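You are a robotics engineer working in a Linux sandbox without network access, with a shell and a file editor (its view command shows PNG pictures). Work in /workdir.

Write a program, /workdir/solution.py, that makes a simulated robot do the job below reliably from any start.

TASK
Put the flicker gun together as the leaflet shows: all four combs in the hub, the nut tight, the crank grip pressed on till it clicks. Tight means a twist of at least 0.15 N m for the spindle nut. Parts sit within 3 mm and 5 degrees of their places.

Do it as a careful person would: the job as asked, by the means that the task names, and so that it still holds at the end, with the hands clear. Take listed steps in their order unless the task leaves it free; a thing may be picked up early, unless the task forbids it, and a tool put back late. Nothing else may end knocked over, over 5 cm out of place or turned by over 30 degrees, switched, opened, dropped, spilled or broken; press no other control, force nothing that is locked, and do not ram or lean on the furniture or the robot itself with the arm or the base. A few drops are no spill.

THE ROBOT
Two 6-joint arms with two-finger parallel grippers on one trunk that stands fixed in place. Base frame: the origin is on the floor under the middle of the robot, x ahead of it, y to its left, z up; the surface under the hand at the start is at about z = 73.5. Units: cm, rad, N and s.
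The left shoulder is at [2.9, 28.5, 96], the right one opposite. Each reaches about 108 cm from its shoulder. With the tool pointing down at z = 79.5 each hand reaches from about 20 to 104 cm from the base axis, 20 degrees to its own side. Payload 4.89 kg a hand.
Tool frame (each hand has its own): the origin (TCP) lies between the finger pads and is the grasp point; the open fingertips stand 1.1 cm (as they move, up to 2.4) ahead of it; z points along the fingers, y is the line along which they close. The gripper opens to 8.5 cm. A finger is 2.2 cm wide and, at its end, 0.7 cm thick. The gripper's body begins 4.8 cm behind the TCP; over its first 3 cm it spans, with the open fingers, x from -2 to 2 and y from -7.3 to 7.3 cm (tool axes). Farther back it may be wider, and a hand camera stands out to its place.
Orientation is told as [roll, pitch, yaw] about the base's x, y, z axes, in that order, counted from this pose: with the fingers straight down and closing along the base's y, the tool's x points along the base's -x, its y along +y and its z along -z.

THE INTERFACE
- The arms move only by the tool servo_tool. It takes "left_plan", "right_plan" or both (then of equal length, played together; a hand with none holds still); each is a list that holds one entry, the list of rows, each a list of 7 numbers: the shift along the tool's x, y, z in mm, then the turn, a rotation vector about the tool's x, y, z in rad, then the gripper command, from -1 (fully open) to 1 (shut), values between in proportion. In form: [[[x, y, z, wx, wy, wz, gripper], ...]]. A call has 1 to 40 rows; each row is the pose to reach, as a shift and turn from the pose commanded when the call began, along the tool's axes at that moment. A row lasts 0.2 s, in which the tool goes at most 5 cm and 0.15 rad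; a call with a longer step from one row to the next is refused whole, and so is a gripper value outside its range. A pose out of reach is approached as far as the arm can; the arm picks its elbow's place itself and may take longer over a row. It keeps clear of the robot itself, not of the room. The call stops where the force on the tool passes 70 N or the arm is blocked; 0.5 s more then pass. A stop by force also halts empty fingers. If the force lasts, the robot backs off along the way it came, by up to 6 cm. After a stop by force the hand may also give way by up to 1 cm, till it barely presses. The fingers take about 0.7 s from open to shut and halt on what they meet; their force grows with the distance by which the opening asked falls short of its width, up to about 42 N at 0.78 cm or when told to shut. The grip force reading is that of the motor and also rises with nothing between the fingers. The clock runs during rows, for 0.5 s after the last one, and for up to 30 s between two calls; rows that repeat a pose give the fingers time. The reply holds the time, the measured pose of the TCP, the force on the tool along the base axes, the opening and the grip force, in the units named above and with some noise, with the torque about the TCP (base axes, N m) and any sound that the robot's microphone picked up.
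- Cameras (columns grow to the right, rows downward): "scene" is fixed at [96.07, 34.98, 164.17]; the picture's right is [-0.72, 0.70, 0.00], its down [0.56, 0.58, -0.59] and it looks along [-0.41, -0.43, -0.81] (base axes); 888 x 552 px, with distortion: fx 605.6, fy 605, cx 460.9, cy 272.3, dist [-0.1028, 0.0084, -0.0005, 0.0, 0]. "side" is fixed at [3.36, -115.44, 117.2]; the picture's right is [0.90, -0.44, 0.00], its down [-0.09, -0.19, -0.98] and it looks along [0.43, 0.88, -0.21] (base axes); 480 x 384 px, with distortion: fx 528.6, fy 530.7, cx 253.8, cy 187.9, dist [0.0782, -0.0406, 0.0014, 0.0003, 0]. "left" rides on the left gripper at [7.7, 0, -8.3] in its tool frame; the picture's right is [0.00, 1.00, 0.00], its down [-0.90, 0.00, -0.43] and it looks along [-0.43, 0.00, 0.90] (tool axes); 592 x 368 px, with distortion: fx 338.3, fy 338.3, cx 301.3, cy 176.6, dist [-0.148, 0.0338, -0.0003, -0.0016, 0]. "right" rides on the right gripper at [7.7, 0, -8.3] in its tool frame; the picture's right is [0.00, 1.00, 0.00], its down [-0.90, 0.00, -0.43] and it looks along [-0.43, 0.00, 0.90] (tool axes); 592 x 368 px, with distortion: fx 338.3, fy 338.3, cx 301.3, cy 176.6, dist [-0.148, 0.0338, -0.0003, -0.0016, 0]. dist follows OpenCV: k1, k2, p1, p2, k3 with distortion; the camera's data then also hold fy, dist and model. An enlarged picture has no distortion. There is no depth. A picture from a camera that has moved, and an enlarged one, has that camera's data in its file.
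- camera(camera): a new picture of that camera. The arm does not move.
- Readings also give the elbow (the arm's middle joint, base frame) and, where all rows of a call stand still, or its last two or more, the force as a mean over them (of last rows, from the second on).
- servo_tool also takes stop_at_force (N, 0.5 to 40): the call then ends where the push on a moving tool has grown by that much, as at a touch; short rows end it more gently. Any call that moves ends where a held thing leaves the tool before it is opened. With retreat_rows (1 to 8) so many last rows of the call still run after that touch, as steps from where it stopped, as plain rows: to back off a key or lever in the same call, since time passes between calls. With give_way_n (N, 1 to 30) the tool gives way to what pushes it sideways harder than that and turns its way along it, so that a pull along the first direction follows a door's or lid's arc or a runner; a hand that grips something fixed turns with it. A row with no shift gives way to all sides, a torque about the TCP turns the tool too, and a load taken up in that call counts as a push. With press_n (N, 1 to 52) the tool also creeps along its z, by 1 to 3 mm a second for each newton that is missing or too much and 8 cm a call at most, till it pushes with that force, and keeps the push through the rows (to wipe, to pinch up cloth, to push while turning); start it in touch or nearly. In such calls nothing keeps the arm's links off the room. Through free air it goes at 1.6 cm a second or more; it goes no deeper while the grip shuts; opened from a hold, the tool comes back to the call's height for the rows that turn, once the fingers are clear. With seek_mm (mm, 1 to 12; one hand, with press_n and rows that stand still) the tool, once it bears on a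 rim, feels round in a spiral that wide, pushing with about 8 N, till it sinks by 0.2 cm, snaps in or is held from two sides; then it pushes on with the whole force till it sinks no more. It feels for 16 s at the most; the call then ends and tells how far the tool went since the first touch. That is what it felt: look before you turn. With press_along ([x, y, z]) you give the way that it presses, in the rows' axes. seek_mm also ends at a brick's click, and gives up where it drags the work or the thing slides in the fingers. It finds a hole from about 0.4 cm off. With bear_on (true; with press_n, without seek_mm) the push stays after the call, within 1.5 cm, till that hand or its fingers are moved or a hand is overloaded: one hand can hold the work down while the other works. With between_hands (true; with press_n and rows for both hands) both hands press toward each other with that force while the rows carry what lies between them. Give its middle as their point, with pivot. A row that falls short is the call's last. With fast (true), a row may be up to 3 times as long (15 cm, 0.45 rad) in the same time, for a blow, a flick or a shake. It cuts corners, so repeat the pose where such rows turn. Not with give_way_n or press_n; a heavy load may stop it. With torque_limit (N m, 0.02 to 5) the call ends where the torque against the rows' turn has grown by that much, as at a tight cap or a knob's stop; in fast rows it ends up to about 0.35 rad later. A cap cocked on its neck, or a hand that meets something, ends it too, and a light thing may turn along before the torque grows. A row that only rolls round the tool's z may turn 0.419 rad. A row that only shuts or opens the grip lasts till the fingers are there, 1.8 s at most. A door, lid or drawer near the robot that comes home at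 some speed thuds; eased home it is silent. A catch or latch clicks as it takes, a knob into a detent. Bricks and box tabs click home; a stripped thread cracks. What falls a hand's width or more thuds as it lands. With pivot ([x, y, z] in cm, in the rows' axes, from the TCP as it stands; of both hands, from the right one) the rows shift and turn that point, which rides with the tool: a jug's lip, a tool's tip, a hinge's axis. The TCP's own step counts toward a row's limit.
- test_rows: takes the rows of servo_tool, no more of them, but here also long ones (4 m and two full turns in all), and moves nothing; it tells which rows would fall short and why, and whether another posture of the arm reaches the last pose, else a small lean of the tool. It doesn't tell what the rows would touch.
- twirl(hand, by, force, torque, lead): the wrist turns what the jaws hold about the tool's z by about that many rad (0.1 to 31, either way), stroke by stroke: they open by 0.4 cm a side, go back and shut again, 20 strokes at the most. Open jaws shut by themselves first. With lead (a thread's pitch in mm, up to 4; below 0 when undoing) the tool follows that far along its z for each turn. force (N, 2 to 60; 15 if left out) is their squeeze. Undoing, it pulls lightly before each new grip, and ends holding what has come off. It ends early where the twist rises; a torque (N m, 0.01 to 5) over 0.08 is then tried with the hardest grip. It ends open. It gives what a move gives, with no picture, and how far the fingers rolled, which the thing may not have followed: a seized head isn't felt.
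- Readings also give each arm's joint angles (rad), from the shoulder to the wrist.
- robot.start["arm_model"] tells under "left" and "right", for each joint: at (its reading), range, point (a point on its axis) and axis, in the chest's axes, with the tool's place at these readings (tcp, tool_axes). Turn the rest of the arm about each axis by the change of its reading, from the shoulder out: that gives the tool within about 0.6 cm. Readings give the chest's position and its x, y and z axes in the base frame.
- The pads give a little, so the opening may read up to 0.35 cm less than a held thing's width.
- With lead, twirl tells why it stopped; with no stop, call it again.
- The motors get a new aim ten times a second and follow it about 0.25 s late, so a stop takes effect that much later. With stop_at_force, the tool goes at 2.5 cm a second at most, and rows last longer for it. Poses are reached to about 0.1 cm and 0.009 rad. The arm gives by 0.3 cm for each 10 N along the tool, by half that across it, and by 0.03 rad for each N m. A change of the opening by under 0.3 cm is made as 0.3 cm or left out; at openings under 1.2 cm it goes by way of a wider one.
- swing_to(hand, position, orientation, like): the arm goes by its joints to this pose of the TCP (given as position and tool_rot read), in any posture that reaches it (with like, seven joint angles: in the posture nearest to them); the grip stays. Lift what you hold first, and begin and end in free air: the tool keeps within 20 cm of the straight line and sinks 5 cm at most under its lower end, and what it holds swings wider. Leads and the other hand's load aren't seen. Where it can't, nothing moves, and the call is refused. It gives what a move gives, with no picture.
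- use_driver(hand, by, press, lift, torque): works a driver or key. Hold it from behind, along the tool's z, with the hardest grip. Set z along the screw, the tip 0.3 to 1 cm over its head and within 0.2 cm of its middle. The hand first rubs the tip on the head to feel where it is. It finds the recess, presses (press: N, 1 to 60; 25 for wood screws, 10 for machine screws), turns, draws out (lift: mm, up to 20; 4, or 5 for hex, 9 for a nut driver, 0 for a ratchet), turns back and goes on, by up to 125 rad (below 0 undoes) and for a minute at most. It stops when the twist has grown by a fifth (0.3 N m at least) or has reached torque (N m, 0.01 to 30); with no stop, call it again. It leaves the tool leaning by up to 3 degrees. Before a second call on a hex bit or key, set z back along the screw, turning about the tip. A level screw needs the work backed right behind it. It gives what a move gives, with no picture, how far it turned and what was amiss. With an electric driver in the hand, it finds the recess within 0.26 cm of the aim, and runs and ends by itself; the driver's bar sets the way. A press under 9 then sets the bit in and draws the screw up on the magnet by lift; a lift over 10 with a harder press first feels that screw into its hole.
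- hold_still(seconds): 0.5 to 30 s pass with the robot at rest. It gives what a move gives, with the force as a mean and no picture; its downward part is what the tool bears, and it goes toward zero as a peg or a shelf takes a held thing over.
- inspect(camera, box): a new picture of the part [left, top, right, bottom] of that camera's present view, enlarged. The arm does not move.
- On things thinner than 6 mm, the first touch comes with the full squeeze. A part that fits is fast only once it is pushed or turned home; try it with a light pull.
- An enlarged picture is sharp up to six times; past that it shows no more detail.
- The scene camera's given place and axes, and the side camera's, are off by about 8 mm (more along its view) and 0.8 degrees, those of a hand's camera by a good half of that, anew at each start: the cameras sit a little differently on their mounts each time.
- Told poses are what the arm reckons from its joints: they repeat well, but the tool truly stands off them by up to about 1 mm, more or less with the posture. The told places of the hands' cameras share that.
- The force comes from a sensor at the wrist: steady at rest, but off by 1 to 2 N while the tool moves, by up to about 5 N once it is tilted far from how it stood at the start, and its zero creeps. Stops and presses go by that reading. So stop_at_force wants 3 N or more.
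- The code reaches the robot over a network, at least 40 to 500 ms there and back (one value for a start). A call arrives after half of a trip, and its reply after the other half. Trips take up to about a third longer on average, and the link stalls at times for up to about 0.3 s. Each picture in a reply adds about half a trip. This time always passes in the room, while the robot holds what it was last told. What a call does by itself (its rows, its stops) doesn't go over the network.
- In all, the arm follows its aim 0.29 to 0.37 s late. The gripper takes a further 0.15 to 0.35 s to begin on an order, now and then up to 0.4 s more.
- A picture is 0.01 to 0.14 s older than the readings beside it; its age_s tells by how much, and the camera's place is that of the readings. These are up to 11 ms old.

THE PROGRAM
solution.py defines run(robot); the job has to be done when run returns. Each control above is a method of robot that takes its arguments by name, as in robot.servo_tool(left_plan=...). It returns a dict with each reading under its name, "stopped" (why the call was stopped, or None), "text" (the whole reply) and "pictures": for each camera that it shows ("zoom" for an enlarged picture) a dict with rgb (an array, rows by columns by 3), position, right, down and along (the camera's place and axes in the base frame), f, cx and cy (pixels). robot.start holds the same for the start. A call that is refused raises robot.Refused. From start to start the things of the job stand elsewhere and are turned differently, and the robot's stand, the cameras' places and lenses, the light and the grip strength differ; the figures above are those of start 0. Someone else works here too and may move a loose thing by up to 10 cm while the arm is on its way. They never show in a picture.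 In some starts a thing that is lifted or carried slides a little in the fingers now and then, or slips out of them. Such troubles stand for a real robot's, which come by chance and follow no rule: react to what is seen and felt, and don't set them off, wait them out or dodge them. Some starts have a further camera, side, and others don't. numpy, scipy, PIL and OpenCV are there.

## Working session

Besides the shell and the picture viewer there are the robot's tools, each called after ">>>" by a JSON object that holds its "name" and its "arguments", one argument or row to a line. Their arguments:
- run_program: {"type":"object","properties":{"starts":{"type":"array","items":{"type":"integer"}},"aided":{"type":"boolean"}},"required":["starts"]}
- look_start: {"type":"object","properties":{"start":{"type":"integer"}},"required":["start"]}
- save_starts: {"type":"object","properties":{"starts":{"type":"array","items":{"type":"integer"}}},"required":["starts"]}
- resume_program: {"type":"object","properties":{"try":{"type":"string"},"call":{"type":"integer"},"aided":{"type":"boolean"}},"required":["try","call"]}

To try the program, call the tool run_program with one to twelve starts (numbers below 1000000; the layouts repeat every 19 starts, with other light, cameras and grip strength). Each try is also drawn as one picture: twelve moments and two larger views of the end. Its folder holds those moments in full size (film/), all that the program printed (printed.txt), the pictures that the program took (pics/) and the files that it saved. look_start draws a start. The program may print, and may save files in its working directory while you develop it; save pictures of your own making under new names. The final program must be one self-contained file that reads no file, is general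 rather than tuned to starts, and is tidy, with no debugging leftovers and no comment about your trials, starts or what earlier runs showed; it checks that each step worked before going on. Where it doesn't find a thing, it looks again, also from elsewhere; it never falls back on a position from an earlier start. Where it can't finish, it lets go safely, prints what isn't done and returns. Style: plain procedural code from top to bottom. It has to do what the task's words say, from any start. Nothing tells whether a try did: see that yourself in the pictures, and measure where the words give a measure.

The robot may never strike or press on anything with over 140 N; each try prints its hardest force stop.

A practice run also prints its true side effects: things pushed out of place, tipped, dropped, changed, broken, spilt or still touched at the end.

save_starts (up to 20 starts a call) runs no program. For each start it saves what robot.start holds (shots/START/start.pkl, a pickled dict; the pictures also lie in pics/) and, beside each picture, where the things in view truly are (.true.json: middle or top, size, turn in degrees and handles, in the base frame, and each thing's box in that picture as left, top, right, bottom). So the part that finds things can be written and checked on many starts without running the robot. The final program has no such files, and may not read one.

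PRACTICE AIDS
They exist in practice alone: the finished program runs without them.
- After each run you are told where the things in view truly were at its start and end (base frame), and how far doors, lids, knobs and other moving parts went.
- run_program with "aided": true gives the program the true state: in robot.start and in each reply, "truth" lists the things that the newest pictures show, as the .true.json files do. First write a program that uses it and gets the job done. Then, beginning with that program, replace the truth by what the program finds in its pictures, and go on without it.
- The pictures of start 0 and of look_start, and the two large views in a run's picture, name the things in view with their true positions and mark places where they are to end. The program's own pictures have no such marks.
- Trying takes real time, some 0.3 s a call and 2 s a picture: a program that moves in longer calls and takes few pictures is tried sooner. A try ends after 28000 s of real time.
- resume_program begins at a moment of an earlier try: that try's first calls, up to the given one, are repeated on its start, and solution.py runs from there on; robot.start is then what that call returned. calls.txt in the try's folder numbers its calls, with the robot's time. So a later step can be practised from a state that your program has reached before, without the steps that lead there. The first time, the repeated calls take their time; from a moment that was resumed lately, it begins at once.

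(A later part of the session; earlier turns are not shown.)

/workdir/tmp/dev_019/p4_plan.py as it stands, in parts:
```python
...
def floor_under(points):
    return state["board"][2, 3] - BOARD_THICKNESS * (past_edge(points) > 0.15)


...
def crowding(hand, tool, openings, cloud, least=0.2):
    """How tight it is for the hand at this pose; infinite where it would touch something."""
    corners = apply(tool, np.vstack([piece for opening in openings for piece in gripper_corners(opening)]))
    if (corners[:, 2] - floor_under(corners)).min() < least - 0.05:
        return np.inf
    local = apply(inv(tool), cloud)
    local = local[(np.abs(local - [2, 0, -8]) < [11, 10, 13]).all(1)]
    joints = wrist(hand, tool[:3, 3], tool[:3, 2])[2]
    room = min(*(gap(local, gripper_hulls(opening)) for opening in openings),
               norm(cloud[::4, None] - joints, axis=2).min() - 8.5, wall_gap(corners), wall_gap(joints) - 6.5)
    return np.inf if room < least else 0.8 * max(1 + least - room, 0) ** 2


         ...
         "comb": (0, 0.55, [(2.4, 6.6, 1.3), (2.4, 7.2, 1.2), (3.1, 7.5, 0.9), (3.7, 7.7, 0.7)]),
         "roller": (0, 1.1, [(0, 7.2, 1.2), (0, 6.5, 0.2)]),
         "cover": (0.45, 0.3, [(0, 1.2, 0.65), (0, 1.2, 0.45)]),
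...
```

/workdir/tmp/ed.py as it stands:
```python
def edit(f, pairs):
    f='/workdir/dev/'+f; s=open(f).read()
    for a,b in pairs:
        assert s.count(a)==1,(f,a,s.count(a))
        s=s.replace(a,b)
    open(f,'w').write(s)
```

```bash
cd /workdir; cat dev/p2_fit.py dev/p3_arm.py
```

```text
# ---------------------------------------------------------------- fitting models to pictures
# A view is an undistorted picture with its camera's pose, its gradients, and the hulls that block it.
# A leeway is how freely a pose may turn about, and shift along, x, y and z.

CELL = 6
FREE = np.array([0.3, 0.3, 0.3, 1.0, 1.0, 1.0])
LEVEL = np.array([1e-5, 1e-5, 0.3, 1.0, 1.0, 1.0])
TIGHT = np.array([0.01, 0.01, 0.01, 0.05, 0.05, 0.05])


def project(view, points):
    local = apply(inv(view["camera"]), points)
    return local[..., :2] / np.maximum(local[..., 2:], 0.1) * view["f"] + view["centre"]


def point_at(view, pixel, z):
    """Where the ray through a pixel meets the height z."""
    eye = view["camera"][:3, 3]
    ray = view["camera"][:3, :3] @ np.append((np.asarray(pixel) - view["centre"]) / view["f"], 1)
    return eye + ray * (z - eye[2]) / ray[2]


def hidden(points, eye, hulls):
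    covered = np.zeros(len(points), bool)
    for planes in hulls:
        here = points @ planes[:, :3].T + planes[:, 3] + 0.03
        there = planes[:, :3] @ eye + planes[:, 3] + 0.03
        crossing = here / (here - there + 1e-12)
        enters = np.where(here > there, crossing, 0).max(1)
        leaves = np.where(here > there, 1, crossing).min(1)
        covered |= np.maximum(enters, 0) < np.minimum(leaves, 1)
    return covered


def visible_edges(model, pose, view):
    """The model's edge samples that show in the view: points, pixels, normals and lengths in pixels."""
    edges, eye = model["edges"], view["camera"][:3, 3]
    own_eye = apply(inv(pose), eye)
    sight = own_eye - edges[:, :3]
    first, second = (sight * edges[:, 6:9]).sum(1) > 0, (sight * edges[:, 9:12]).sum(1) > 0
    sharp = (edges[:, 6:9] * edges[:, 9:12]).sum(1) < 0.75
    edges = edges[(first ^ second) | (first & second & sharp)]
    pixels = project(view, apply(pose, edges[:, :3]))
    edges = edges[((pixels > 4) & (pixels < view["size"] - 5)).all(1)]
    edges = edges[~hidden(edges[:, :3], own_eye, model["hulls"])]
    edges = edges[~hidden(apply(pose, edges[:, :3]), eye, view["blockers"])]
    points = apply(pose, edges[:, :3])
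    pixels = project(view, points)
    run = project(view, apply(pose, edges[:, :3] + 0.01 * edges[:, 3:6])) - pixels
    return points, pixels, unit(run)[:, ::-1] * [1, -1], norm(run, axis=1) * 100 * edges[:, 12]


def shares(normals, lengths):
    """How much each edge sample counts in a match; edges that run in a rare direction count more."""
    spread = normals.T @ (normals * lengths[:, None]) / lengths.sum() + 0.1 * np.eye(2)
    weights = lengths * (normals @ inv(spread) * normals).sum(1)
    return weights / weights.sum()


def edge_maps(gx, gy, noise):
    """Edge strength in twelve directions, pooled over cells."""
    xx, xy, yy = ((a * b).sum(2) for a, b in ((gx, gx), (gx, gy), (gy, gy)))
    maps = []
    for a in np.arange(12) * PI / 12:
        across = xx * np.cos(a) ** 2 + xy * np.sin(2 * a) + yy * np.sin(a) ** 2
        aligned = np.maximum(across - 7 * (xx + yy - across), 0) / (xx + yy + (4 * noise) ** 2)
        pooled = cv2.dilate(cv2.blur(aligned.astype(np.float32), (3, 3)), np.ones((CELL + 1, CELL + 1)))
        maps.append(cv2.GaussianBlur(pooled[CELL // 2::CELL, CELL // 2::CELL], (0, 0), 0.6))
    return np.array(maps) - 0.6 * np.mean(maps, 0)


def gradients(rgb):
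    smooth = cv2.GaussianBlur(np.sqrt(rgb.astype(np.float32) + 8), (0, 0), 1.0)
    gx, gy = cv2.Sobel(smooth, cv2.CV_32F, 1, 0, scale=1 / 8), cv2.Sobel(smooth, cv2.CV_32F, 0, 1, scale=1 / 8)
    noise = max(float(np.percentile(norm(gx, axis=2), 40)), 0.01)
    return {"gx": gx, "gy": gy, "noise": noise, "maps": edge_maps(gx, gy, noise)}


def nearest_edges(view, pixels, normals, reach):
    """For each pixel the offset along its normal to a picture edge that runs its way, and how clear that is."""
    steps = np.arange(-reach - 1, reach + 2.0)
    probes = (pixels[:, None] + steps[:, None] * normals[:, None]).astype(np.float32)
    gx, gy = (cv2.remap(view[g], probes[..., 0], probes[..., 1], cv2.INTER_LINEAR) for g in ("gx", "gy"))
    nx, ny = normals[:, None, :1], normals[:, None, 1:]
    across, along = norm(gx * nx + gy * ny, axis=2), norm(gx * ny - gy * nx, axis=2)
    before, peak, after = across[:, :-2], across[:, 1:-1], across[:, 2:]
    is_edge = (peak >= before) & (peak > after) & (along[:, 1:-1] < 0.45 * peak)
    clear = is_edge * peak ** 2 / (peak ** 2 + (3 * view["noise"]) ** 2)
    best = np.arange(len(pixels)), (clear * peak ** 0.25 * np.exp(-(steps[1:-1] / reach) ** 2)).argmax(1)
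    fine = 0.5 * (before - after)[best] / np.minimum((before - 2 * peak + after)[best], -1e-9)
    return steps[1:-1][best[1]] + fine * is_edge[best], clear[best]


def edge_equations(model, pose, view, reach):
    """Edge points, how their pixels move along the normals per cm, the offsets found, and weights."""
    points, pixels, normals, lengths = visible_edges(model, pose, view)
    if not len(points):
        return points, points, lengths, lengths
    offsets, clear = nearest_edges(view, pixels, normals, reach)
    local = apply(inv(view["camera"]), points)
    slope = np.c_[normals, -(normals * local[:, :2]).sum(1) / local[:, 2]] * view["f"] / local[:, 2:]
    return points, slope @ view["camera"][:3, :3].T, offsets, clear * np.minimum(lengths / 5, 1)


def robust_solution(rows, offsets, weights, reach, stiffness, pull):
    step = np.zeros(rows.shape[1])
    for scale in np.geomspace(reach, max(0.7, reach / 5), 6):
        w = weights / (1 + ((rows @ step - offsets) / scale) ** 2) ** 2
        step = np.linalg.solve(rows.T @ (rows * w[:, None]) + np.diag(stiffness),
                               rows.T @ (w * offsets) + stiffness * pull)
    return step


def middle(model):
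    return (model["edges"][:, :3].min(0) + model["edges"][:, :3].max(0)) / 2


def refine(model, pose, views, leeway=FREE, reaches=(10, 6, 4, 3), pivot=None):
    """Move the model onto the edges in the views, looking for them so many pixels away in turn."""
    gone = np.zeros(6)
    for reach in reaches:
        centre = apply(pose, middle(model)) if pivot is None else pivot
        found = [edge_equations(model, pose, view, reach) for view in views]
        points, slopes, offsets, weights = (np.concatenate(column) for column in zip(*found))
        rows = np.c_[np.cross(points - centre, slopes), slopes]
        if "round" in model:
            rows[:, :3] -= np.outer(rows[:, :3] @ pose[:3, 2], pose[:3, 2])
        step = robust_solution(rows, offsets, weights, reach, 4 / leeway ** 2, -gone)
        gone += step
        pose = nudged(pose, step, centre)
    return pose


def support(model, pose, view):
    """The share of the model's visible edges that the picture bears out."""
    _, pixels, normals, lengths = visible_edges(model, pose, view)
    if lengths.sum() < 60:
        return 0.0
    offsets, clear = nearest_edges(view, pixels, normals, 3)
    return float((shares(normals, lengths) * clear * np.exp(-(offsets / 2) ** 2)).sum())


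def slide_scores(model, pose, view, cells):
    """How well the model's edges match for each shift in the picture of up to so many cells."""
    _, pixels, normals, lengths = visible_edges(model, pose, view)
    if lengths.sum() < 40:
        return np.zeros((2 * cells + 1,) * 2)
    chosen = np.searchsorted(np.cumsum(shares(normals, lengths)), (np.arange(120) + 0.5) / 120)
    direction = np.round(np.arctan2(normals[chosen, 1], normals[chosen, 0]) * 12 / PI).astype(int) % 12
    column, row = (pixels[chosen] // CELL).astype(int).T
    padded = np.pad(view["maps"], [(0, 0), (cells, cells + 1), (cells, cells + 1)])
    windows = np.lib.stride_tricks.sliding_window_view(padded, (2 * cells + 1,) * 2, (1, 2))
    return windows[direction, row, column].mean(0)


def mean_support(model, pose, views):
    return np.mean([support(model, pose, view) for view in views])


def best_support(model, poses, views):
    supports = [mean_support(model, pose, views) for pose in poses]
    return poses[int(np.argmax(supports))], max(supports)


def match(model, guesses, views, span, leeway=FREE, keep=6):
    """The best pose near any of the guesses, and its support; span is how far to search in x, y and z."""
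    if not views:
        return guesses[0], 0.0
    centre, ranked = np.mean([apply(guess, middle(model)) for guess in guesses], 0), []
    step = max(min(CELL * norm(centre - view["camera"][:3, 3]) / view["f"] for view in views), max(span) / 25)
    grid = np.stack(np.meshgrid(*[np.arange(-(s // step), s // step + 1) * step for s in span]), -1).reshape(-1, 3)
    slides = [np.clip(np.round((project(view, centre + grid) - project(view, centre)) / CELL), -50, 50).astype(int)
              for view in views]
    for guess in guesses:
        scores = -0.02 * (grid ** 2).sum(1) / (max(span) + step) ** 2
        for view, slide in zip(views, slides):
            cells = np.abs(slide).max()
            scores += slide_scores(model, guess, view, cells)[slide[:, 1] + cells, slide[:, 0] + cells]
        ranked.append((scores.max(), shift(*grid[scores.argmax()]) @ guess))
    ranked.sort(key=lambda entry: -entry[0])
    poses = [refine(model, pose, views, leeway, (16, 10, 6, 4, 3)) for _, pose in ranked[:keep]]
    return best_support(model, poses, views)


# ---------------------------------------------------------------- the arms and their cameras

SIDE = {"left": 1, "right": -1}
FULL_OPENING = 8.52
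MAX_STRETCH, MAX_ROLL, MAX_TILT = 81.0, 3.0, 1.1
CAMERA_PITCH = 0.445
CAMERA = frame([7.7, 0, -8.3], np.array([[0, -np.cos(CAMERA_PITCH), -np.sin(CAMERA_PITCH)], [1, 0, 0],
                                         [0, -np.sin(CAMERA_PITCH), np.cos(CAMERA_PITCH)]]))
TABLE = 73.5
state = {}


class Trouble(Exception):
    """A step didn't work; the text says what was seen or felt."""


def call(control, **arguments):
    robot = state["robot"]
    try:
        reply = getattr(robot, control)(**arguments)
    except robot.Refused as refusal:
        raise Trouble(f"{control} was refused: {refusal}") from None
    if "left_position" in reply:
        state["reply"] = reply
    if any(text.startswith("heard") and ("snap" in text or "click" in text) for text in reply["text"].splitlines()):
        state["clicked"] = True
    if "left the tool" in str(reply.get("stopped")):
        raise Trouble("the held part slipped from the fingers")
    return reply


def reading(hand, name):
    return np.array(state["reply"][f"{hand}_{name}"], float)


def tool_pose(hand):
    axes = Rotation.from_euler("xyz", reading(hand, "tool_rot")).as_matrix()
    return frame(reading(hand, "position"), axes) @ DOWN


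def wrist(hand, point, direction):
    """For a TCP and the way the fingers point: the arm's stretch, the wrist's outward axis and its joints' places."""
    last = point - 24.2 * direction
    x, y, _ = np.moveaxis(last - state[hand]["shoulder"], -1, 0)
    bearing = np.arctan2(y, x) + SIDE[hand] * np.arcsin(np.minimum(13.4 / np.hypot(x, y), 1))
    across = np.stack([-np.sin(bearing), np.cos(bearing), 0 * bearing], -1)
    outward = unit(np.cross(direction, across))
    first = last - 10 * outward + SIDE[hand] * 13.4 * across
    return norm(first - state[hand]["shoulder"], axis=-1), outward, np.stack([first, last - 10 * outward, last], -2)


def wrist_roll(hand, tool):
    outward = wrist(hand, tool[..., :3, 3], tool[..., :3, 2])[1]
    return np.arctan2((outward * tool[..., :3, 1]).sum(-1), -(outward * tool[..., :3, 0]).sum(-1))


def strain(hand, tools):
    """How awkward each of these tool poses is for the arm; infinite where the arm can't take it."""
    stretch, _, joints = wrist(hand, tools[..., :3, 3], tools[..., :3, 2])
    roll, tilt = wrist_roll(hand, tools), np.arccos(np.clip(-tools[..., 2, 2], -1, 1))
    points = np.concatenate([joints, tools[..., None, :3, 3]], -2)
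    to_other_shoulder = norm(points[..., :2] - state[hand]["shoulder"][:2] * [1, -1], axis=-1).min(-1)
    possible = ((stretch < MAX_STRETCH) & (stretch > 18) & (np.abs(roll) < MAX_ROLL) & (tilt < MAX_TILT)
                & (points[..., 0].min(-1) > 17) & (to_other_shoulder > 32) & (joints[..., 2].min(-1) > TABLE + 9))
    cost = (tilt / 0.6) ** 2 + (np.maximum(stretch - 77, 0) / 6) ** 2 + 0.2 * (roll / MAX_ROLL) ** 2
    return np.where(possible, cost, np.inf)


def posed(hand, point, lean, roll):
    """The tool pose with this lean and wrist roll, leaned outward as much more as it takes to reach the point."""
    for _ in range(120):
        direction = -turn(*lean)[:3, 2]
        stretch, outward, _ = wrist(hand, point, direction)
        if stretch < MAX_STRETCH + 0.3:
            break
        lean = lean + 0.005 * unit(np.cross(outward, UP))
    x = -outward * np.cos(roll) - np.cross(direction, outward) * np.sin(roll)
    return frame(point, np.c_[x, np.cross(direction, x), direction])


def path(hand, start, goal, step):
    """Tool poses on the line from start to goal; the wrist turns the way that stays inside its range."""
    ends = np.array([[*pose[:3, 3], *lean_of(-pose[:3, 2]), wrist_roll(hand, pose)] for pose in (start, goal)])
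    count = int(norm(goal[:3, 3] - start[:3, 3]) / step) + 1
    while True:
        poses = [posed(hand, p[:3], p[3:6], p[6]) for p in np.linspace(*ends, count + 1)[1:]]
        widest = max(norm(rotvec(inv(a) @ b)) for a, b in zip([start] + poses, poses))
        if widest < 0.135 or count > 80:
            return poses
        count = int(count * widest / 0.13) + 1


def rows_for(hand, start, poses):
    steps = [inv(start) @ pose for pose in poses]
    return [[[*map(float, 10 * s[:3, 3]), *map(float, rotvec(s)), state[hand]["grip"]] for s in steps]]


def follow(hand, poses, **options):
    """Play the poses in as many calls as they take; gives the reason if the arm was stopped."""
    start, stopped = tool_pose(hand), None
    while poses and not stopped:
        turned = np.cumsum([norm(rotvec(inv(a) @ b)) for a, b in zip([start] + poses, poses)])
        count = min(int((turned < 2.9).sum()), 40)
        stopped = call("servo_tool", **{hand + "_plan": rows_for(hand, start, poses[:count])}, **options)["stopped"]
        start, poses = poses[count - 1], poses[count:]
    return stopped


def move(hand, goal, step=3.5, **options):
    return follow(hand, path(hand, tool_pose(hand), goal, step), **options)


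def rise(hand, height, step=1.0, **options):
    return move(hand, shift(0, 0, height) @ tool_pose(hand), step, **options)


def lower(hand, depth, slow_at, force):
    """Go straight down until the force has grown by so much, gently near the depths at which a touch is expected."""
    depths, start = [0.05], tool_pose(hand)
    while depths[-1] < depth:
        gentle = any(-0.8 < depths[-1] - touch < 0.25 for touch in slow_at)
        depths.append(min(depths[-1] + (0.07 if gentle else 0.3), depth))
    return follow(hand, [shift(0, 0, -d) @ start for d in depths], stop_at_force=force)


def set_opening(hand, opening):
    grip = float(np.clip(1 - 2 * opening / FULL_OPENING, -1, 1))
    if grip != state[hand]["grip"]:
        state[hand]["grip"] = grip
        follow(hand, [tool_pose(hand)])


def hand_points(hand):
    """Corners of the hand and points of what it holds, in the tool frame."""
    points = np.vstack(gripper_corners(float(reading(hand, "width"))))
    held = state[hand]["held"]
    return np.vstack([points, points_of(held["name"], held["pose"])]) if held else points


def travel(hand, goal):
    """Go to the goal with the hand and its load above everything on the table on the way."""
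    start, points = tool_pose(hand), hand_points(hand)
    hang = max(pose[2, 3] - apply(pose, points)[:, 2].min() for pose in [start] + path(hand, start, goal, 10))
    poses, height = [start], ceiling() + hang
    for end in (start, goal):
        above = shift(0, 0, max(height - end[2, 3], 0)) @ end
        poses += path(hand, poses[-1], above, 3.5)
    stopped = follow(hand, poses[1:] + poses[-1:])
    if not stopped and above[2, 3] > goal[2, 3] + 0.1:
        stopped = move(hand, goal, 1.0, stop_at_force=12)
    miss = norm(reading(hand, "position") - goal[:3, 3])
    if miss > 1.5 and not stopped:
        reached = np.argmin([norm(pose[:3, 3] - reading(hand, "position")) for pose in poses])
        move(hand, poses[max(reached - 3, 0)], 1.0, stop_at_force=12)
    if miss > 1.5 or stopped:
        raise Trouble(f"the {hand} arm stopped {miss:.1f} cm short of its goal: {stopped}")


def park(hand):
    rest = posed(hand, np.array([40.0, 53 * SIDE[hand], 108]), np.zeros(3), 0)
    if norm(reading(hand, "position") - rest[:3, 3]) > 3:
        travel(hand, rest)


def use(hand):
    """Make room for this hand."""
    for other in SIDE:
        if other != hand:
            park(other)


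def settle(hand, goal, point=(0, 0, 0), within=0.03):
    """Correct the pose until a point of the tool frame is at its goal sideways."""
    for _ in range(5):
        now = tool_pose(hand)
        miss = apply(goal, point) - apply(now, point)
        angle = norm(rotvec(inv(now) @ goal))
        if norm(miss[:2]) < within and abs(miss[2]) < 0.12 and angle < 0.009:
            break
        move(hand, goal if angle >= 0.009 else shift(*miss) @ now)


def look(hand, points, margin=0.0):
    """An enlarged picture that frames the points, with the margin in cm around them."""
    lens = state[hand]["lens"]
    size = np.array(lens["rgb"].shape[1::-1])
    local = apply(inv(tool_pose(hand) @ state[hand]["mount"]), np.reshape(points, (-1, 3)))
    depth = np.maximum(local[:, 2:], 1)
    rays = np.clip(local[:, :2] / depth, -1.1, 1.1)
    r2 = (rays ** 2).sum(1, keepdims=True)
    k1, k2 = lens["dist"][:2]
    pixels = rays * (1 + k1 * r2 + k2 * r2 ** 2) * lens["f"] + [lens["cx"], lens["cy"]]
    rim = margin * lens["f"] / depth
    low, high = np.clip((pixels - rim).min(0), 0, size), np.clip((pixels + rim).max(0), 0, size)
    half = np.clip(((high - low) / size).max(), 0.2, 1) * size / 2
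    centre = np.clip((low + high) / 2, half, size - half)
    box = [int(round(v)) for v in (*(centre - half), *(centre + half))]
    picture = call("inspect", camera=hand, box=box)["pictures"]["zoom"]
    tool, fingers = tool_pose(hand), gripper_hulls(round(float(reading(hand, "width")), 1))[:6]
    return {"rgb": picture["rgb"], "size": np.array(picture["rgb"].shape[1::-1]), "f": picture["f"],
            "centre": np.array([picture["cx"], picture["cy"]]), "hand": hand, "tool": tool,
            "camera": tool @ state[hand]["mount"], "blockers": moved_hulls(fingers, tool), **gradients(picture["rgb"])}


def behind(view, things):
    """The view, with these things taken to hide what lies behind them."""
    hulls = [planes for thing in things for planes in moved_hulls(MODELS[thing["name"]]["hulls"], thing["pose"])]
    return {**view, "blockers": view["blockers"] + hulls}


def viewpoint(point, distance, yaw, slant):
    """The tool pose whose camera looks at the point from that far, slanted from the vertical."""
    tool = pointing(point, yaw, CAMERA_PITCH - slant)
    return shift(*(point - apply(tool @ CAMERA, [0, 0, distance]))) @ tool
```

```bash
cd /workdir; cat dev/off.py; cat tmp/ed.py; ls runs | tail -40; grep -h "surveyed" runs/023_*/log.txt | cut -c1-120
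```

```text
import pickle, glob, json, sys, os, time
for _f in sorted(glob.glob('/workdir/dev/p[0-9]_*.py')): exec(open(_f).read())
NAMES = {'slotted hub':'hub','spring comb':'comb','flick roller':'roller','side cover':'cover','crank':'crank','spindle nut':'nut','crank grip':'grip','gun drum':'drum','flicker gun work board':'board'}
def loadv(f):
    v = pickle.load(open(f,'rb')); v.update(gradients(v['rgb'])); v['file']=f; return v
def drawn(view, *items, s=1):
    im = cv2.resize(np.ascontiguousarray(view['rgb'][:, :, ::-1]), None, fx=s, fy=s, interpolation=cv2.INTER_CUBIC)
    for model, pose in items:
        for u, v in (visible_edges(MODELS[model] if isinstance(model, str) else model, pose, view)[1]+0.5)*s-0.5:
            cv2.circle(im, (int(u*16), int(v*16)), 12, (0, 255, 0), -1, cv2.LINE_AA, 4)
    return im
def label(im, text):
    cv2.putText(im, text, (4,16), 0, 0.55, (0,255,255), 1); return im
def fmt(T): return '[%.2f %.2f %.2f] lean %.1f %.1f head %.1f' % (*T[:3, 3], *np.degrees(lean_of(T[:3, 2]))[:2], np.degrees(heading(T)))
def mosaic(ims, cols, out='/workdir/tmp/m.png', s=1):
    H=max(i.shape[0] for i in ims); W=max(i.shape[1] for i in ims)
    ims=[cv2.copyMakeBorder(i,0,H-i.shape[0],0,W-i.shape[1],0) for i in ims]
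    while len(ims)%cols: ims.append(ims[0]*0)
    m=np.vstack([np.hstack(ims[i:i+cols]) for i in range(0,len(ims),cols)])
    cv2.imwrite(out,cv2.resize(m,None,fx=s,fy=s,interpolation=cv2.INTER_AREA) if s!=1 else m)
def shapefit(make, p, groups, reaches=(10,8,6,4,3,3), prior=0.3, posestiff=1.0):
    "groups: list of [pose, views]"
    from scipy.spatial import cKDTree
    p=np.array(p,float); p0=p.copy()
    for reach in reaches:
        m=make(p); R=[];O=[];W=[]; n=len(p)+6*len(groups); ds=[]
        for k in range(len(p)):
            q=p.copy(); q[k]+=1e-6; e=make(q)['edges']
            if len(e)!=len(m['edges']): q[k]-=2e-6; e=2*m['edges']-make(q)['edges']
            ds.append((e[:,:3]-m['edges'][:,:3])/1e-6)
        for gi,(pose,views) in enumerate(groups):
            for v in views:
                pts,sl,off,w=edge_equations(m,pose,v,reach)
                idx=cKDTree(apply(pose,m['edges'][:,:3])).query(pts)[1]
                rows=np.zeros((len(pts),n)); rows[:,len(p)+6*gi:len(p)+6*gi+6]=np.c_[np.cross(pts-pose[:3,3],sl),sl]
                for k in range(len(p)): rows[:,k]=((ds[k][idx]@pose[:3,:3].T)*sl).sum(1)
                R.append(rows);O.append(off);W.append(w)
        st=np.r_[1/np.broadcast_to(prior,p.shape)**2, posestiff*np.ones(6*len(groups))]
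        step=robust_solution(np.vstack(R),np.concatenate(O),np.concatenate(W),reach,st,np.r_[p0-p,np.zeros(6*len(groups))])
        p+=step[:len(p)]
        for gi,g in enumerate(groups): g[0]=nudged(g[0],step[len(p)+6*gi:len(p)+6*gi+6],g[0][:3,3])
    return p
def edit(f, pairs):
    f='/workdir/dev/'+f; s=open(f).read()
    for a,b in pairs:
        assert s.count(a)==1,(f,a,s.count(a))
        s=s.replace(a,b)
    open(f,'w').write(s)
019_start62
019_start63
019_start64
019_start65
019_start66
019_start67
019_start68
019_start69
019_start70
019_start71
019_start72
019_start73
021_start12
021_start72
021_start73
022_start73
023_start12
023_start6
023_start73
023_start74
023_start75
023_start76
023_start77
023_start78
023_start79
023_start80
023_start81
023_start82
024_start100
024_start102
024_start103
024_start104
024_start105
024_start106
024_start108
024_start95
024_start96
024_start97
024_start98
024_start99
[235|146|c104] surveyed board [65.07 -3.88 74.35] lean -0.0 0.0 head 0.1 missing []
[475|298|c205] surveyed board [65.13 -4.08 74.29] lean -0.0 0.0 head 0.2 missing []
[210|129|c97] surveyed board [74.83 0.86 74.31] lean -0.0 0.0 head -0.1 missing []
[247|162|c112] surveyed board [64.92 -4.01 74.32] lean -0.0 -0.0 head 0.1 missing []
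[294|184|c124] surveyed board [65.04 10.83 74.34] lean 0.0 -0.0 head 0.0 missing []
[1104|880|c441] surveyed board [65.05 10.88 74.48] lean 0.0 0.0 head -0.0 missing []
[1436|1311|c506] surveyed board [64.99 10.84 74.48] lean 0.0 0.0 head -0.1 missing []
[276|177|c117] surveyed board [75.02 10.91 74.43] lean -0.0 0.0 head 0.3 missing []
[508|326|c218] surveyed board [74.74 11.04 74.40] lean -0.0 0.0 head 0.2 missing []
[249|157|c104] surveyed board [64.96 -4.06 74.43] lean 0.0 0.0 head -0.0 missing []
[202|129|c98] surveyed board [65.02 -4.09 74.42] lean 0.0 0.0 head 0.1 missing []
[221|139|c98] surveyed board [65.12 10.97 74.43] lean -0.0 0.0 head 0.4 missing []
[281|167|c117] surveyed board [65.09 0.67 74.31] lean 0.0 -0.0 head 0.0 missing []
[1073|853|c417] surveyed board [65.02 0.87 74.49] lean 0.0 -0.0 head -0.0 missing []
[279|173|c124] surveyed board [79.94 10.90 74.52] lean 0.0 -0.0 head 0.2 missing []
[517|324|c227] surveyed board [79.98 10.91 74.56] lean 0.0 -0.0 head -0.0 missing []
[261|165|c118] surveyed board [74.90 -4.06 74.31] lean -0.0 0.0 head 0.0 missing []
[205|126|c97] surveyed board [74.92 1.01 74.36] lean 0.0 0.0 head -0.1 missing []
```

```bash
cd /workdir; grep -n -A60 "DROPPED" runs/024_start100/log.txt | cut -c1-230 | head -90
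```

```text
89:[670|668|c301] DROPPED roller drum [75.50 -4.07 74.56] lean -0.0 -0.0 head -0.1 [([65.2, -5.7, 75.5], 114.0, 90)]
90-[670|668|c301] TROUBLE test drop < put_on<place_part<install<assemble
91-[705|696|c323]    find_gun gun q 0.45 change [-0.04 -0.01 0.00] lean 0.0 -0.0 head 0.0 v095
92-[705|699|c323]    find_gun gun q 0.44 change [-0.05 -0.01 0.01] lean 0.0 -0.0 head 0.0 v095
93-[728|714|c329]    inspect_gun gun q 0.58 change [0.06 0.03 -0.01] lean -0.0 0.0 head -0.1 v101
94-[728|716|c329]    inspect_gun gun q 0.56 change [0.06 0.03 -0.01] lean -0.0 0.0 head -0.1 v101
95-[728|716|c329]      again hub q 0.67 [0.01 -0.03 -0.01] lean 0.1 -0.2 head 0.9 
96-[728|719|c329]    measured roller q 0.16 [0.00 0.00 0.00] lean 0.1 -0.1 head -0.0 [([65.2, -5.7, 75.5], 114.0, 90)]
97-[728|719|c329]    survey board q 0.63 change [-0.03 -0.09 -0.00] lean -0.0 0.0 head 0.0 v099
98-[752|736|c337]    search cover q 0.96 at [81.9 31.8 75.4] centre [82.2  32.33 75.83] tilt 4 true [([82.2, 32.3, 75.9], 151.0, 4)] v103
99-[765|744|c342]    search grip q 0.83 at [ 57.3 -42.6  77. ] centre [ 57.2  -42.67  75.83] tilt 75 true [([57.2, -42.6, 75.7], 124.0, 75)] v105
100-[773|751|c346]    search roller q 0.77 at [62.1 -7.6 78.8] centre [65.24 -5.67 75.67] tilt 90 true [([65.2, -5.7, 75.5], 114.0, 90)] v107
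101-[790|762|c353]    search nut q 0.92 at [42.   5.9 74.5] centre [41.81  5.91 74.35] tilt 1 true [([41.8, 5.9, 74.3], -129.0, 0)] v109
102-[802|773|c359]    search crank q 0.32 at [95.  13.9 75.7] centre [96.04 11.67 74.63] tilt 31 true [([65.7, 16.6, 75.5], 72.0, 0)] v111
103-[820|785|c366]    search crank q 0.34 at [95.3 -0.8 75.7] centre [97.02 -1.04 74.68] tilt 13 true [([65.7, 16.6, 75.5], 72.0, 0)] v113
104-[837|798|c373]    search crank q 0.90 at [65.7 16.6 75.7] centre [65.72 16.63 75.48] tilt 0 true [([65.7, 16.6, 75.5], 72.0, 0)] v115
105-[837|798|c373] surveyed board [74.95 -4.13 74.56] lean -0.0 0.0 head -0.0 missing []
106-[837|799|c373]    plan RELAY [47.00 -9.00 73.66] lean 0.0 0.0 head -150.0 right roller cost 4.3 grasp [-1.49 -0.00 8.20] lean 0.0 -41.3 head -180.0 | pick tilt 48 str 40.4 roll -0.06 | put tilt 41 str 62.0 roll -0.06 cpu 0.9
107-[859|813|c381]    take roller q 0.88 change [-0.02 0.05 -0.04] lean 0.2 0.4 head -0.0 v117
108-[868|819|c385]    take roller q 0.90 change [0.03 -0.04 0.04] lean 0.1 0.2 head 0.0 v118
109-[876|824|c388]    lower False [61.64 -7.28 77.14] F [0.1 1.  0.5] w 3.46
110-[887|840|c395]    hold q 0.86 [0.05 -0.02 0.13] lean -0.0 -0.9 head 0.0 w 1.63 believed [47.01 -8.99 93.91] [([46.9, -9.0, 93.8], 53.0, 1)] v120 cpu 1
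111-[887|843|c396]    > servo_tool ['heard: thud', 'stopped in row 6 (right hand): the held thing left the tool; the commanded pose is now the measured one'] 
112-[890|843|c396] TROUBLE the held part slipped from the fingers < call<follow<move<insert<set_down<place_part<install<assemble
113-[927|870|c419]    find_gun gun q 0.55 change [-0.01 -0.01 -0.10] lean 0.0 -0.0 head -0.0 v129
114-[927|874|c419]    find_gun gun q 0.52 change [-0.01 -0.02 -0.09] lean 0.0 -0.0 head -0.0 v129
115-[949|889|c425]    inspect_gun gun q 0.59 change [-0.02 0.01 0.13] lean 0.0 -0.0 head 0.2 v131
116-[949|891|c425]    inspect_gun gun q 0.57 change [-0.02 0.01 0.13] lean -0.0 0.0 head 0.2 v131
117-[949|891|c425]      again hub q 0.67 [0.01 0.02 -0.00] lean 0.3 -0.3 head -0.4 
118-[949|893|c425]    measured roller q 0.09 [-0.00 0.00 -0.00] lean 0.0 0.0 head -0.0 [([50.4, -3.9, 74.3], 116.0, 90)]
119-[949|893|c425]    survey board q 0.61 change [-0.02 0.37 0.00] lean -0.0 0.0 head -0.0 v129
120-[969|908|c432]    search cover q 0.92 at [82.5 33.  75.4] centre [82.2  32.36 75.84] tilt 4 true [([82.2, 32.3, 75.9], 151.0, 4)] v133
121-[990|921|c438]    search grip q 0.87 at [ 57.3 -42.6  77. ] centre [ 57.2  -42.68  75.82] tilt 74 true [([57.2, -42.6, 75.7], 124.0, 75)] v135
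122-[1010|934|c444]    search roller q 0.86 at [53.1 -0.3 77.9] centre [50.39 -3.95 74.43] tilt 90 true [([50.4, -3.9, 74.3], 116.0, 90)] v137
123-[1033|948|c452]    search nut q 0.89 at [41.8  5.9 74.5] centre [41.82  5.94 74.34] tilt 1 true [([41.8, 5.9, 74.3], -129.0, 0)] v139
124-[1056|963|c460]    search crank q 0.26 at [ 32.6 -75.9  74.8] centre [ 29.08 -75.98  74.28] tilt 35 true [([65.7, 16.6, 75.5], 72.0, 0)] v141
125-[1072|973|c467]    search crank q 0.37 at [95.  15.1 75.7] centre [96.44 11.85 74.82] tilt 11 true [([65.7, 16.6, 75.5], 72.0, 0)] v143
126-[1097|989|c475]    search crank q 0.22 at [ 40.5 -77.3  74.8] centre [ 42.5  -78.82  73.71] tilt 21 true [([65.7, 16.6, 75.5], 72.0, 0)] v145
127-[1116|1002|c482]    search crank q 0.34 at [95.2  3.1 75.7] centre [94.07  4.44 75.08] tilt 28 true [([65.7, 16.6, 75.5], 72.0, 0)] v147
128-[1135|1014|c489]    search crank q 0.32 at [95.  -0.7 75.7] centre [96.63  3.89 75.07] tilt 26 true [([65.7, 16.6, 75.5], 72.0, 0)] v149
129-[1135|1014|c489] surveyed board [74.92 -3.76 74.59] lean -0.0 0.0 head -0.0 missing ['crank']
130-[1135|1015|c489] TROUBLE no grasp on the roller is within reach < choose<place_part<install<assemble
131-[1168|1041|c508]    find_gun gun q 0.40 change [0.00 -0.02 -0.03] lean -0.0 -0.0 head -0.0 v154
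132-[1168|1043|c508]    find_gun gun q 0.38 change [-0.02 -0.02 -0.02] lean -0.0 0.0 head 0.1 v154
133-[1186|1055|c513]    inspect_gun gun q 0.58 change [0.03 0.03 -0.01] lean -0.0 -0.0 head 0.0 v160
134-[1186|1056|c513]    inspect_gun gun q 0.56 change [0.02 0.03 -0.01] lean -0.0 -0.0 head 0.0 v160
135-[1186|1057|c513]      again hub q 0.67 [-0.01 0.01 -0.01] lean 0.3 -0.2 head 0.7 
136-[1186|1058|c513]    measured roller q 0.11 [0.00 0.00 0.00] lean 0.0 -0.1 head -0.0 [([50.4, -3.9, 74.3], 116.0, 90)]
137-[1186|1058|c513]    survey board q 0.61 change [0.06 -0.33 -0.00] lean -0.0 0.0 head -0.0 v158
138-[1207|1072|c520]    search cover q 0.95 at [81.9 31.8 75.4] centre [82.18 32.36 75.84] tilt 4 true [([82.2, 32.3, 75.9], 151.0, 4)] v162
139-[1221|1081|c525]    search grip q 0.90 at [ 57.4 -42.7  77. ] centre [ 57.22 -42.65  75.77] tilt 74 true [([57.2, -42.6, 75.7], 124.0, 75)] v164
140-[1230|1089|c529]    search roller q 0.79 at [49.8 -3.9 77.8] centre [50.4  -3.88 74.4 ] tilt 90 true [([50.4, -3.9, 74.3], 116.0, 90)] v166
141-[1247|1099|c536]    search nut q 0.92 at [41.9  6.  74.4] centre [41.84  5.94 74.33] tilt 0 true [([41.8, 5.9, 74.3], -129.0, 0)] v168
142-[1258|1107|c542]    search crank q 0.36 at [95.  10.5 75.6] centre [96.48  9.11 74.94] tilt 10 true [([65.7, 16.6, 75.5], 72.0, 0)] v170
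143-[1268|1115|c548]    search crank q 0.34 at [95.3  0.9 75.6] centre [94.16  0.57 74.83] tilt 28 true [([65.7, 16.6, 75.5], 72.0, 0)] v172
144-[1286|1129|c555]    search crank q 0.32 at [ 95.5 -10.3  75.6] centre [ 94.07 -10.1   75.13] tilt 29 true [([65.7, 16.6, 75.5], 72.0, 0)] v174
145-[1303|1145|c562]    search crank q 0.85 at [66.4 17.8 75.6] centre [65.73 16.66 75.52] tilt 0 true [([65.7, 16.6, 75.5], 72.0, 0)] v176
146-[1303|1145|c562] surveyed board [74.98 -4.09 74.55] lean -0.0 0.0 head -0.0 missing []
147-[1303|1146|c562] TROUBLE no grasp on the roller is within reach < choose<place_part<install<assemble
148-[1311|1151|c563] end 5
```

```bash
cd /workdir; for s in 95 96 97 98 99 102 103 104 105 106 108; do echo "== $s"; grep -E "DROP|TROUBLE|end " runs/024_start$s/log.txt | cut -c1-200 | head -7; done
```

```text
== 95
[0|1|c2] DROP PLAN {'seed': 20080, 'step': 0, 'd': 5}
[250|225|c122] DROPPED hub drum [65.53 -4.02 74.49] lean -0.0 -0.0 head -0.2 [([61.4, -7.0, 78.9], 92.0, 0)]
[250|225|c122] TROUBLE test drop < put_on<place_part<install<assemble
[453|385|c219] TROUBLE the hub isn't seen < install<assemble<run
[690|571|c319] TROUBLE the hub isn't seen < install<assemble<run
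[898|743|c416] TROUBLE the hub isn't seen < install<assemble<run
[904|746|c417] end 0
== 96
[0|1|c2] DROP PLAN {'seed': 17643, 'step': 1, 'd': 4}
[310|272|c147] DROPPED comb drum [65.51 -3.98 74.39] lean -0.0 -0.0 head 0.4 [([70.2, -3.7, 79.2], 101.0, 38)]
[310|272|c147] TROUBLE test drop < put_on<place_part<install<assemble
[653|591|c288] end 2
== 97
[0|1|c2] DROP PLAN {'seed': 24756, 'step': 2, 'd': 1}
[380|357|c179] DROPPED comb drum [65.39 11.10 74.31] lean -0.0 -0.0 head 0.5 [([69.2, 11.0, 78.9], 0.0, 1)]
[380|357|c179] TROUBLE test drop < put_on<place_part<install<assemble
[983|1102|c536] TROUBLE the comb catches on its way to its seat < put_on<place_part<install<assemble<run
[1671|1918|c934] TROUBLE the comb catches on its way to its seat < put_on<place_part<install<assemble<run
[1886|2108|c1035] TROUBLE no grasp on the comb is within reach < choose<place_part<install<assemble
[1890|2110|c1036] end 2
== 98
[0|1|c2] DROP PLAN {'seed': 16988, 'step': 3, 'd': 6}
[519|493|c227] DROPPED comb drum [65.49 1.00 74.40] lean -0.0 0.0 head 0.3 [([65.5, 4.7, 78.9], 90.0, 1)]
[519|493|c227] TROUBLE test drop < put_on<place_part<install<assemble
[932|865|c393] end 4
== 99
[0|1|c2] DROP PLAN {'seed': 32947, 'step': 4, 'd': 3}
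[624|603|c278] DROPPED comb drum [80.48 10.97 74.31] lean -0.0 -0.0 head -0.5 [([84.2, 10.9, 78.9], -2.0, 1)]
[624|603|c278] TROUBLE test drop < put_on<place_part<install<assemble
[889|834|c385] TROUBLE the comb isn't seen < install<assemble<run
[1169|1033|c496] TROUBLE the comb is no longer where it was seen < take<place_part<install<assemble<run
[1406|1226|c598] TROUBLE no grasp on the comb is within reach < choose<place_part<install<assemble
[1413|1229|c599] end 4
== 102
[0|1|c2] DROP PLAN {'seed': 23829, 'step': 6, 'd': 6}
[704|703|c326] DROPPED cover drum [70.53 6.03 74.33] lean -0.0 -0.0 head -0.3 [([68.5, 21.0, 79.0], -94.0, 31)]
[704|703|c326] TROUBLE test drop < put_on<place_part<install<assemble
[888|865|c408] end 7
== 103
[0|1|c2] DROP PLAN {'seed': 15604, 'step': 7, 'd': 3}
[755|789|c352] DROPPED crank drum [75.48 -4.00 74.43] lean -0.0 -0.0 head -0.3 [([75.7, 0.3, 84.7], 18.0, 0)]
[755|789|c352] TROUBLE test drop < put_on<place_part<install<assemble
[904|904|c422] TROUBLE the crank isn't seen < install<assemble<run
[1082|1031|c493] TROUBLE the crank isn't seen < install<assemble<run
[1239|1154|c562] TROUBLE the crank isn't seen < install<assemble<run
[1246|1158|c563] end 7
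== 104
[0|1|c2] DROP PLAN {'seed': 45973, 'step': 7, 'd': 7}
[846|910|c377] DROPPED crank drum [70.41 11.00 74.39] lean 0.0 0.0 head 0.1 [([68.9, 16.6, 84.7], 0.0, 0)]
[846|910|c377] TROUBLE test drop < put_on<place_part<install<assemble
[1011|1031|c448] TROUBLE the crank isn't seen < install<assemble<run
[1206|1187|c522] TROUBLE the crank isn't seen < install<assemble<run
[1362|1319|c589] TROUBLE the crank isn't seen < install<assemble<run
[1370|1324|c590] end 7
== 105
[0|1|c2] DROP PLAN {'seed': 29707, 'step': 8, 'd': 4}
[773|819|c361] TROUBLE the crank isn't seen < install<assemble<run
[1041|1049|c477] DROPPED nut drum [70.48 0.86 74.49] lean -0.0 0.0 head 0.2 [([67.4, 3.5, 84.4], 7.0, 0)]
[1041|1049|c477] TROUBLE test drop < put_on<place_part<install<assemble
[1185|1170|c542] TROUBLE the nut isn't seen < install<assemble<run
[1316|1286|c603] TROUBLE the nut isn't seen < install<assemble<run
[1448|1397|c664] TROUBLE the nut isn't seen < install<assemble<run
== 106
[0|1|c2] DROP PLAN {'seed': 29290, 'step': 9, 'd': 3}
[1064|1271|c421] DROPPED grip drum [65.39 0.95 74.47] lean -0.0 0.0 head 0.2 [([70.7, -2.0, 86.0], -78.0, 0)]
[1064|1271|c421] TROUBLE test drop < put_on<place_part<install<assemble
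[1176|1366|c475] TROUBLE the grip isn't seen < install<assemble<run
[1275|1447|c526] TROUBLE the grip isn't seen < install<assemble<run
[1382|1529|c578] TROUBLE the grip isn't seen < install<assemble<run
[1388|1532|c579] end 9
== 108
[0|1|c2] DROP PLAN {'seed': 20987, 'step': 9, 'd': 8}
[1140|1337|c419] DROPPED grip drum [75.38 5.89 74.38] lean -0.0 0.0 head 0.3 [([79.2, -3.6, 75.8], -163.0, 84)]
[1140|1337|c419] TROUBLE test drop < put_on<place_part<install<assemble
[1212|1398|c450] TROUBLE no grasp on the grip is within reach < choose<place_part<install<assemble
[1353|1499|c506] TROUBLE the grip isn't seen < install<assemble<run
[1426|1556|c536] TROUBLE no grasp on the grip is within reach < choose<place_part<install<assemble
[1434|1560|c537] end 9
```

```bash
cd /workdir; cp -r dev tmp/dev_024; python3 - <<'E'
exec(open('tmp/ed.py').read())
edit('p4_plan.py', [
('''    if (corners[:, 2] - floor_under(corners)).min() < least - 0.05:
        return np.inf
''', '''    too_low = max(least - 0.05 - (corners[:, 2] - floor_under(corners)).min(), 0)
    if too_low > 0.2:
        return np.inf
'''),
('''0.8 * max(1 + least - room, 0) ** 2
''', '''0.8 * max(1 + least - room, 0) ** 2 + 25 * too_low
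'''),
('''[(0, 7.2, 1.2), (0, 6.5, 0.2)]),''', '''[(0, 7.2, 1.2), (0, 6.5, 0.2), (0, 6.5, -0.1)]),'''),
])
E
python3 tmp/why.py runs/024_start100/state_c562.pkl roller; for s in 95 96 97 99 103 104 105 106; do ls runs/024_start$s/ | grep -E "survey_inspect_gun.pkl|state_c" | tr '\n' ' '; echo; done
```

```text
roller [54.18 -2.06 74.41] lean 39.1 -81.2 head -154.3 [50.4 -3.9 74.4]
   roller left 1800 reachable 246 free 13 best floor gap 0.45
   roller right 1800 reachable 137 free 6 best floor gap 0.45
   roller left 1800 reachable 249 free 2 best floor gap 0.46
   roller right 1800 reachable 237 free 2 best floor gap 0.46
state_c104.pkl state_c2.pkl state_c219.pkl state_c319.pkl state_c416.pkl v018_survey_inspect_gun.pkl v019_survey_inspect_gun.pkl v054_survey_inspect_gun.pkl v055_survey_inspect_gun.pkl v093_survey_inspect_gun.pkl v094_survey_inspect_gun.pkl v132_survey_inspect_gun.pkl v133_survey_inspect_gun.pkl 
state_c130.pkl state_c2.pkl state_c249.pkl state_c97.pkl v018_survey_inspect_gun.pkl v019_survey_inspect_gun.pkl v060_survey_inspect_gun.pkl v061_survey_inspect_gun.pkl 
state_c1035.pkl state_c130.pkl state_c162.pkl state_c2.pkl state_c276.pkl state_c670.pkl state_c98.pkl v018_survey_inspect_gun.pkl v019_survey_inspect_gun.pkl v068_survey_inspect_gun.pkl v069_survey_inspect_gun.pkl v121_survey_inspect_gun.pkl v122_survey_inspect_gun.pkl v180_survey_inspect_gun.pkl v181_survey_inspect_gun.pkl 
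state_c124.pkl state_c157.pkl state_c190.pkl state_c2.pkl state_c224.pkl state_c257.pkl state_c385.pkl state_c491.pkl state_c598.pkl v018_survey_inspect_gun.pkl v019_survey_inspect_gun.pkl v094_survey_inspect_gun.pkl v095_survey_inspect_gun.pkl v137_survey_inspect_gun.pkl v138_survey_inspect_gun.pkl v178_survey_inspect_gun.pkl v179_survey_inspect_gun.pkl 
state_c126.pkl state_c169.pkl state_c2.pkl state_c203.pkl state_c236.pkl state_c269.pkl state_c300.pkl state_c335.pkl state_c422.pkl state_c493.pkl state_c562.pkl state_c98.pkl v018_survey_inspect_gun.pkl v019_survey_inspect_gun.pkl v110_survey_inspect_gun.pkl v111_survey_inspect_gun.pkl v135_survey_inspect_gun.pkl v136_survey_inspect_gun.pkl v160_survey_inspect_gun.pkl v161_survey_inspect_gun.pkl 
state_c131.pkl state_c167.pkl state_c2.pkl state_c224.pkl state_c254.pkl state_c284.pkl state_c314.pkl state_c359.pkl state_c448.pkl state_c522.pkl state_c589.pkl state_c98.pkl v018_survey_inspect_gun.pkl v019_survey_inspect_gun.pkl v110_survey_inspect_gun.pkl v111_survey_inspect_gun.pkl v135_survey_inspect_gun.pkl v136_survey_inspect_gun.pkl v160_survey_inspect_gun.pkl v161_survey_inspect_gun.pkl 
state_c126.pkl state_c158.pkl state_c194.pkl state_c2.pkl state_c222.pkl state_c254.pkl state_c288.pkl state_c320.pkl state_c361.pkl state_c431.pkl state_c460.pkl state_c542.pkl state_c603.pkl state_c664.pkl v018_survey_inspect_gun.pkl v019_survey_inspect_gun.pkl v115_survey_inspect_gun.pkl v116_survey_inspect_gun.pkl v151_survey_inspect_gun.pkl v152_survey_inspect_gun.pkl v174_survey_inspect_gun.pkl v175_survey_inspect_gun.pkl v197_survey_inspect_gun.pkl v198_survey_inspect_gun.pkl 
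state_c132.pkl state_c163.pkl state_c191.pkl state_c2.pkl state_c221.pkl state_c253.pkl state_c286.pkl state_c324.pkl state_c358.pkl state_c397.pkl state_c475.pkl state_c526.pkl state_c578.pkl state_c99.pkl v018_survey_inspect_gun.pkl v019_survey_inspect_gun.pkl v128_survey_inspect_gun.pkl v129_survey_inspect_gun.pkl v149_survey_inspect_gun.pkl v150_survey_inspect_gun.pkl v170_survey_inspect_gun.pkl v171_survey_inspect_gun.pkl 
```

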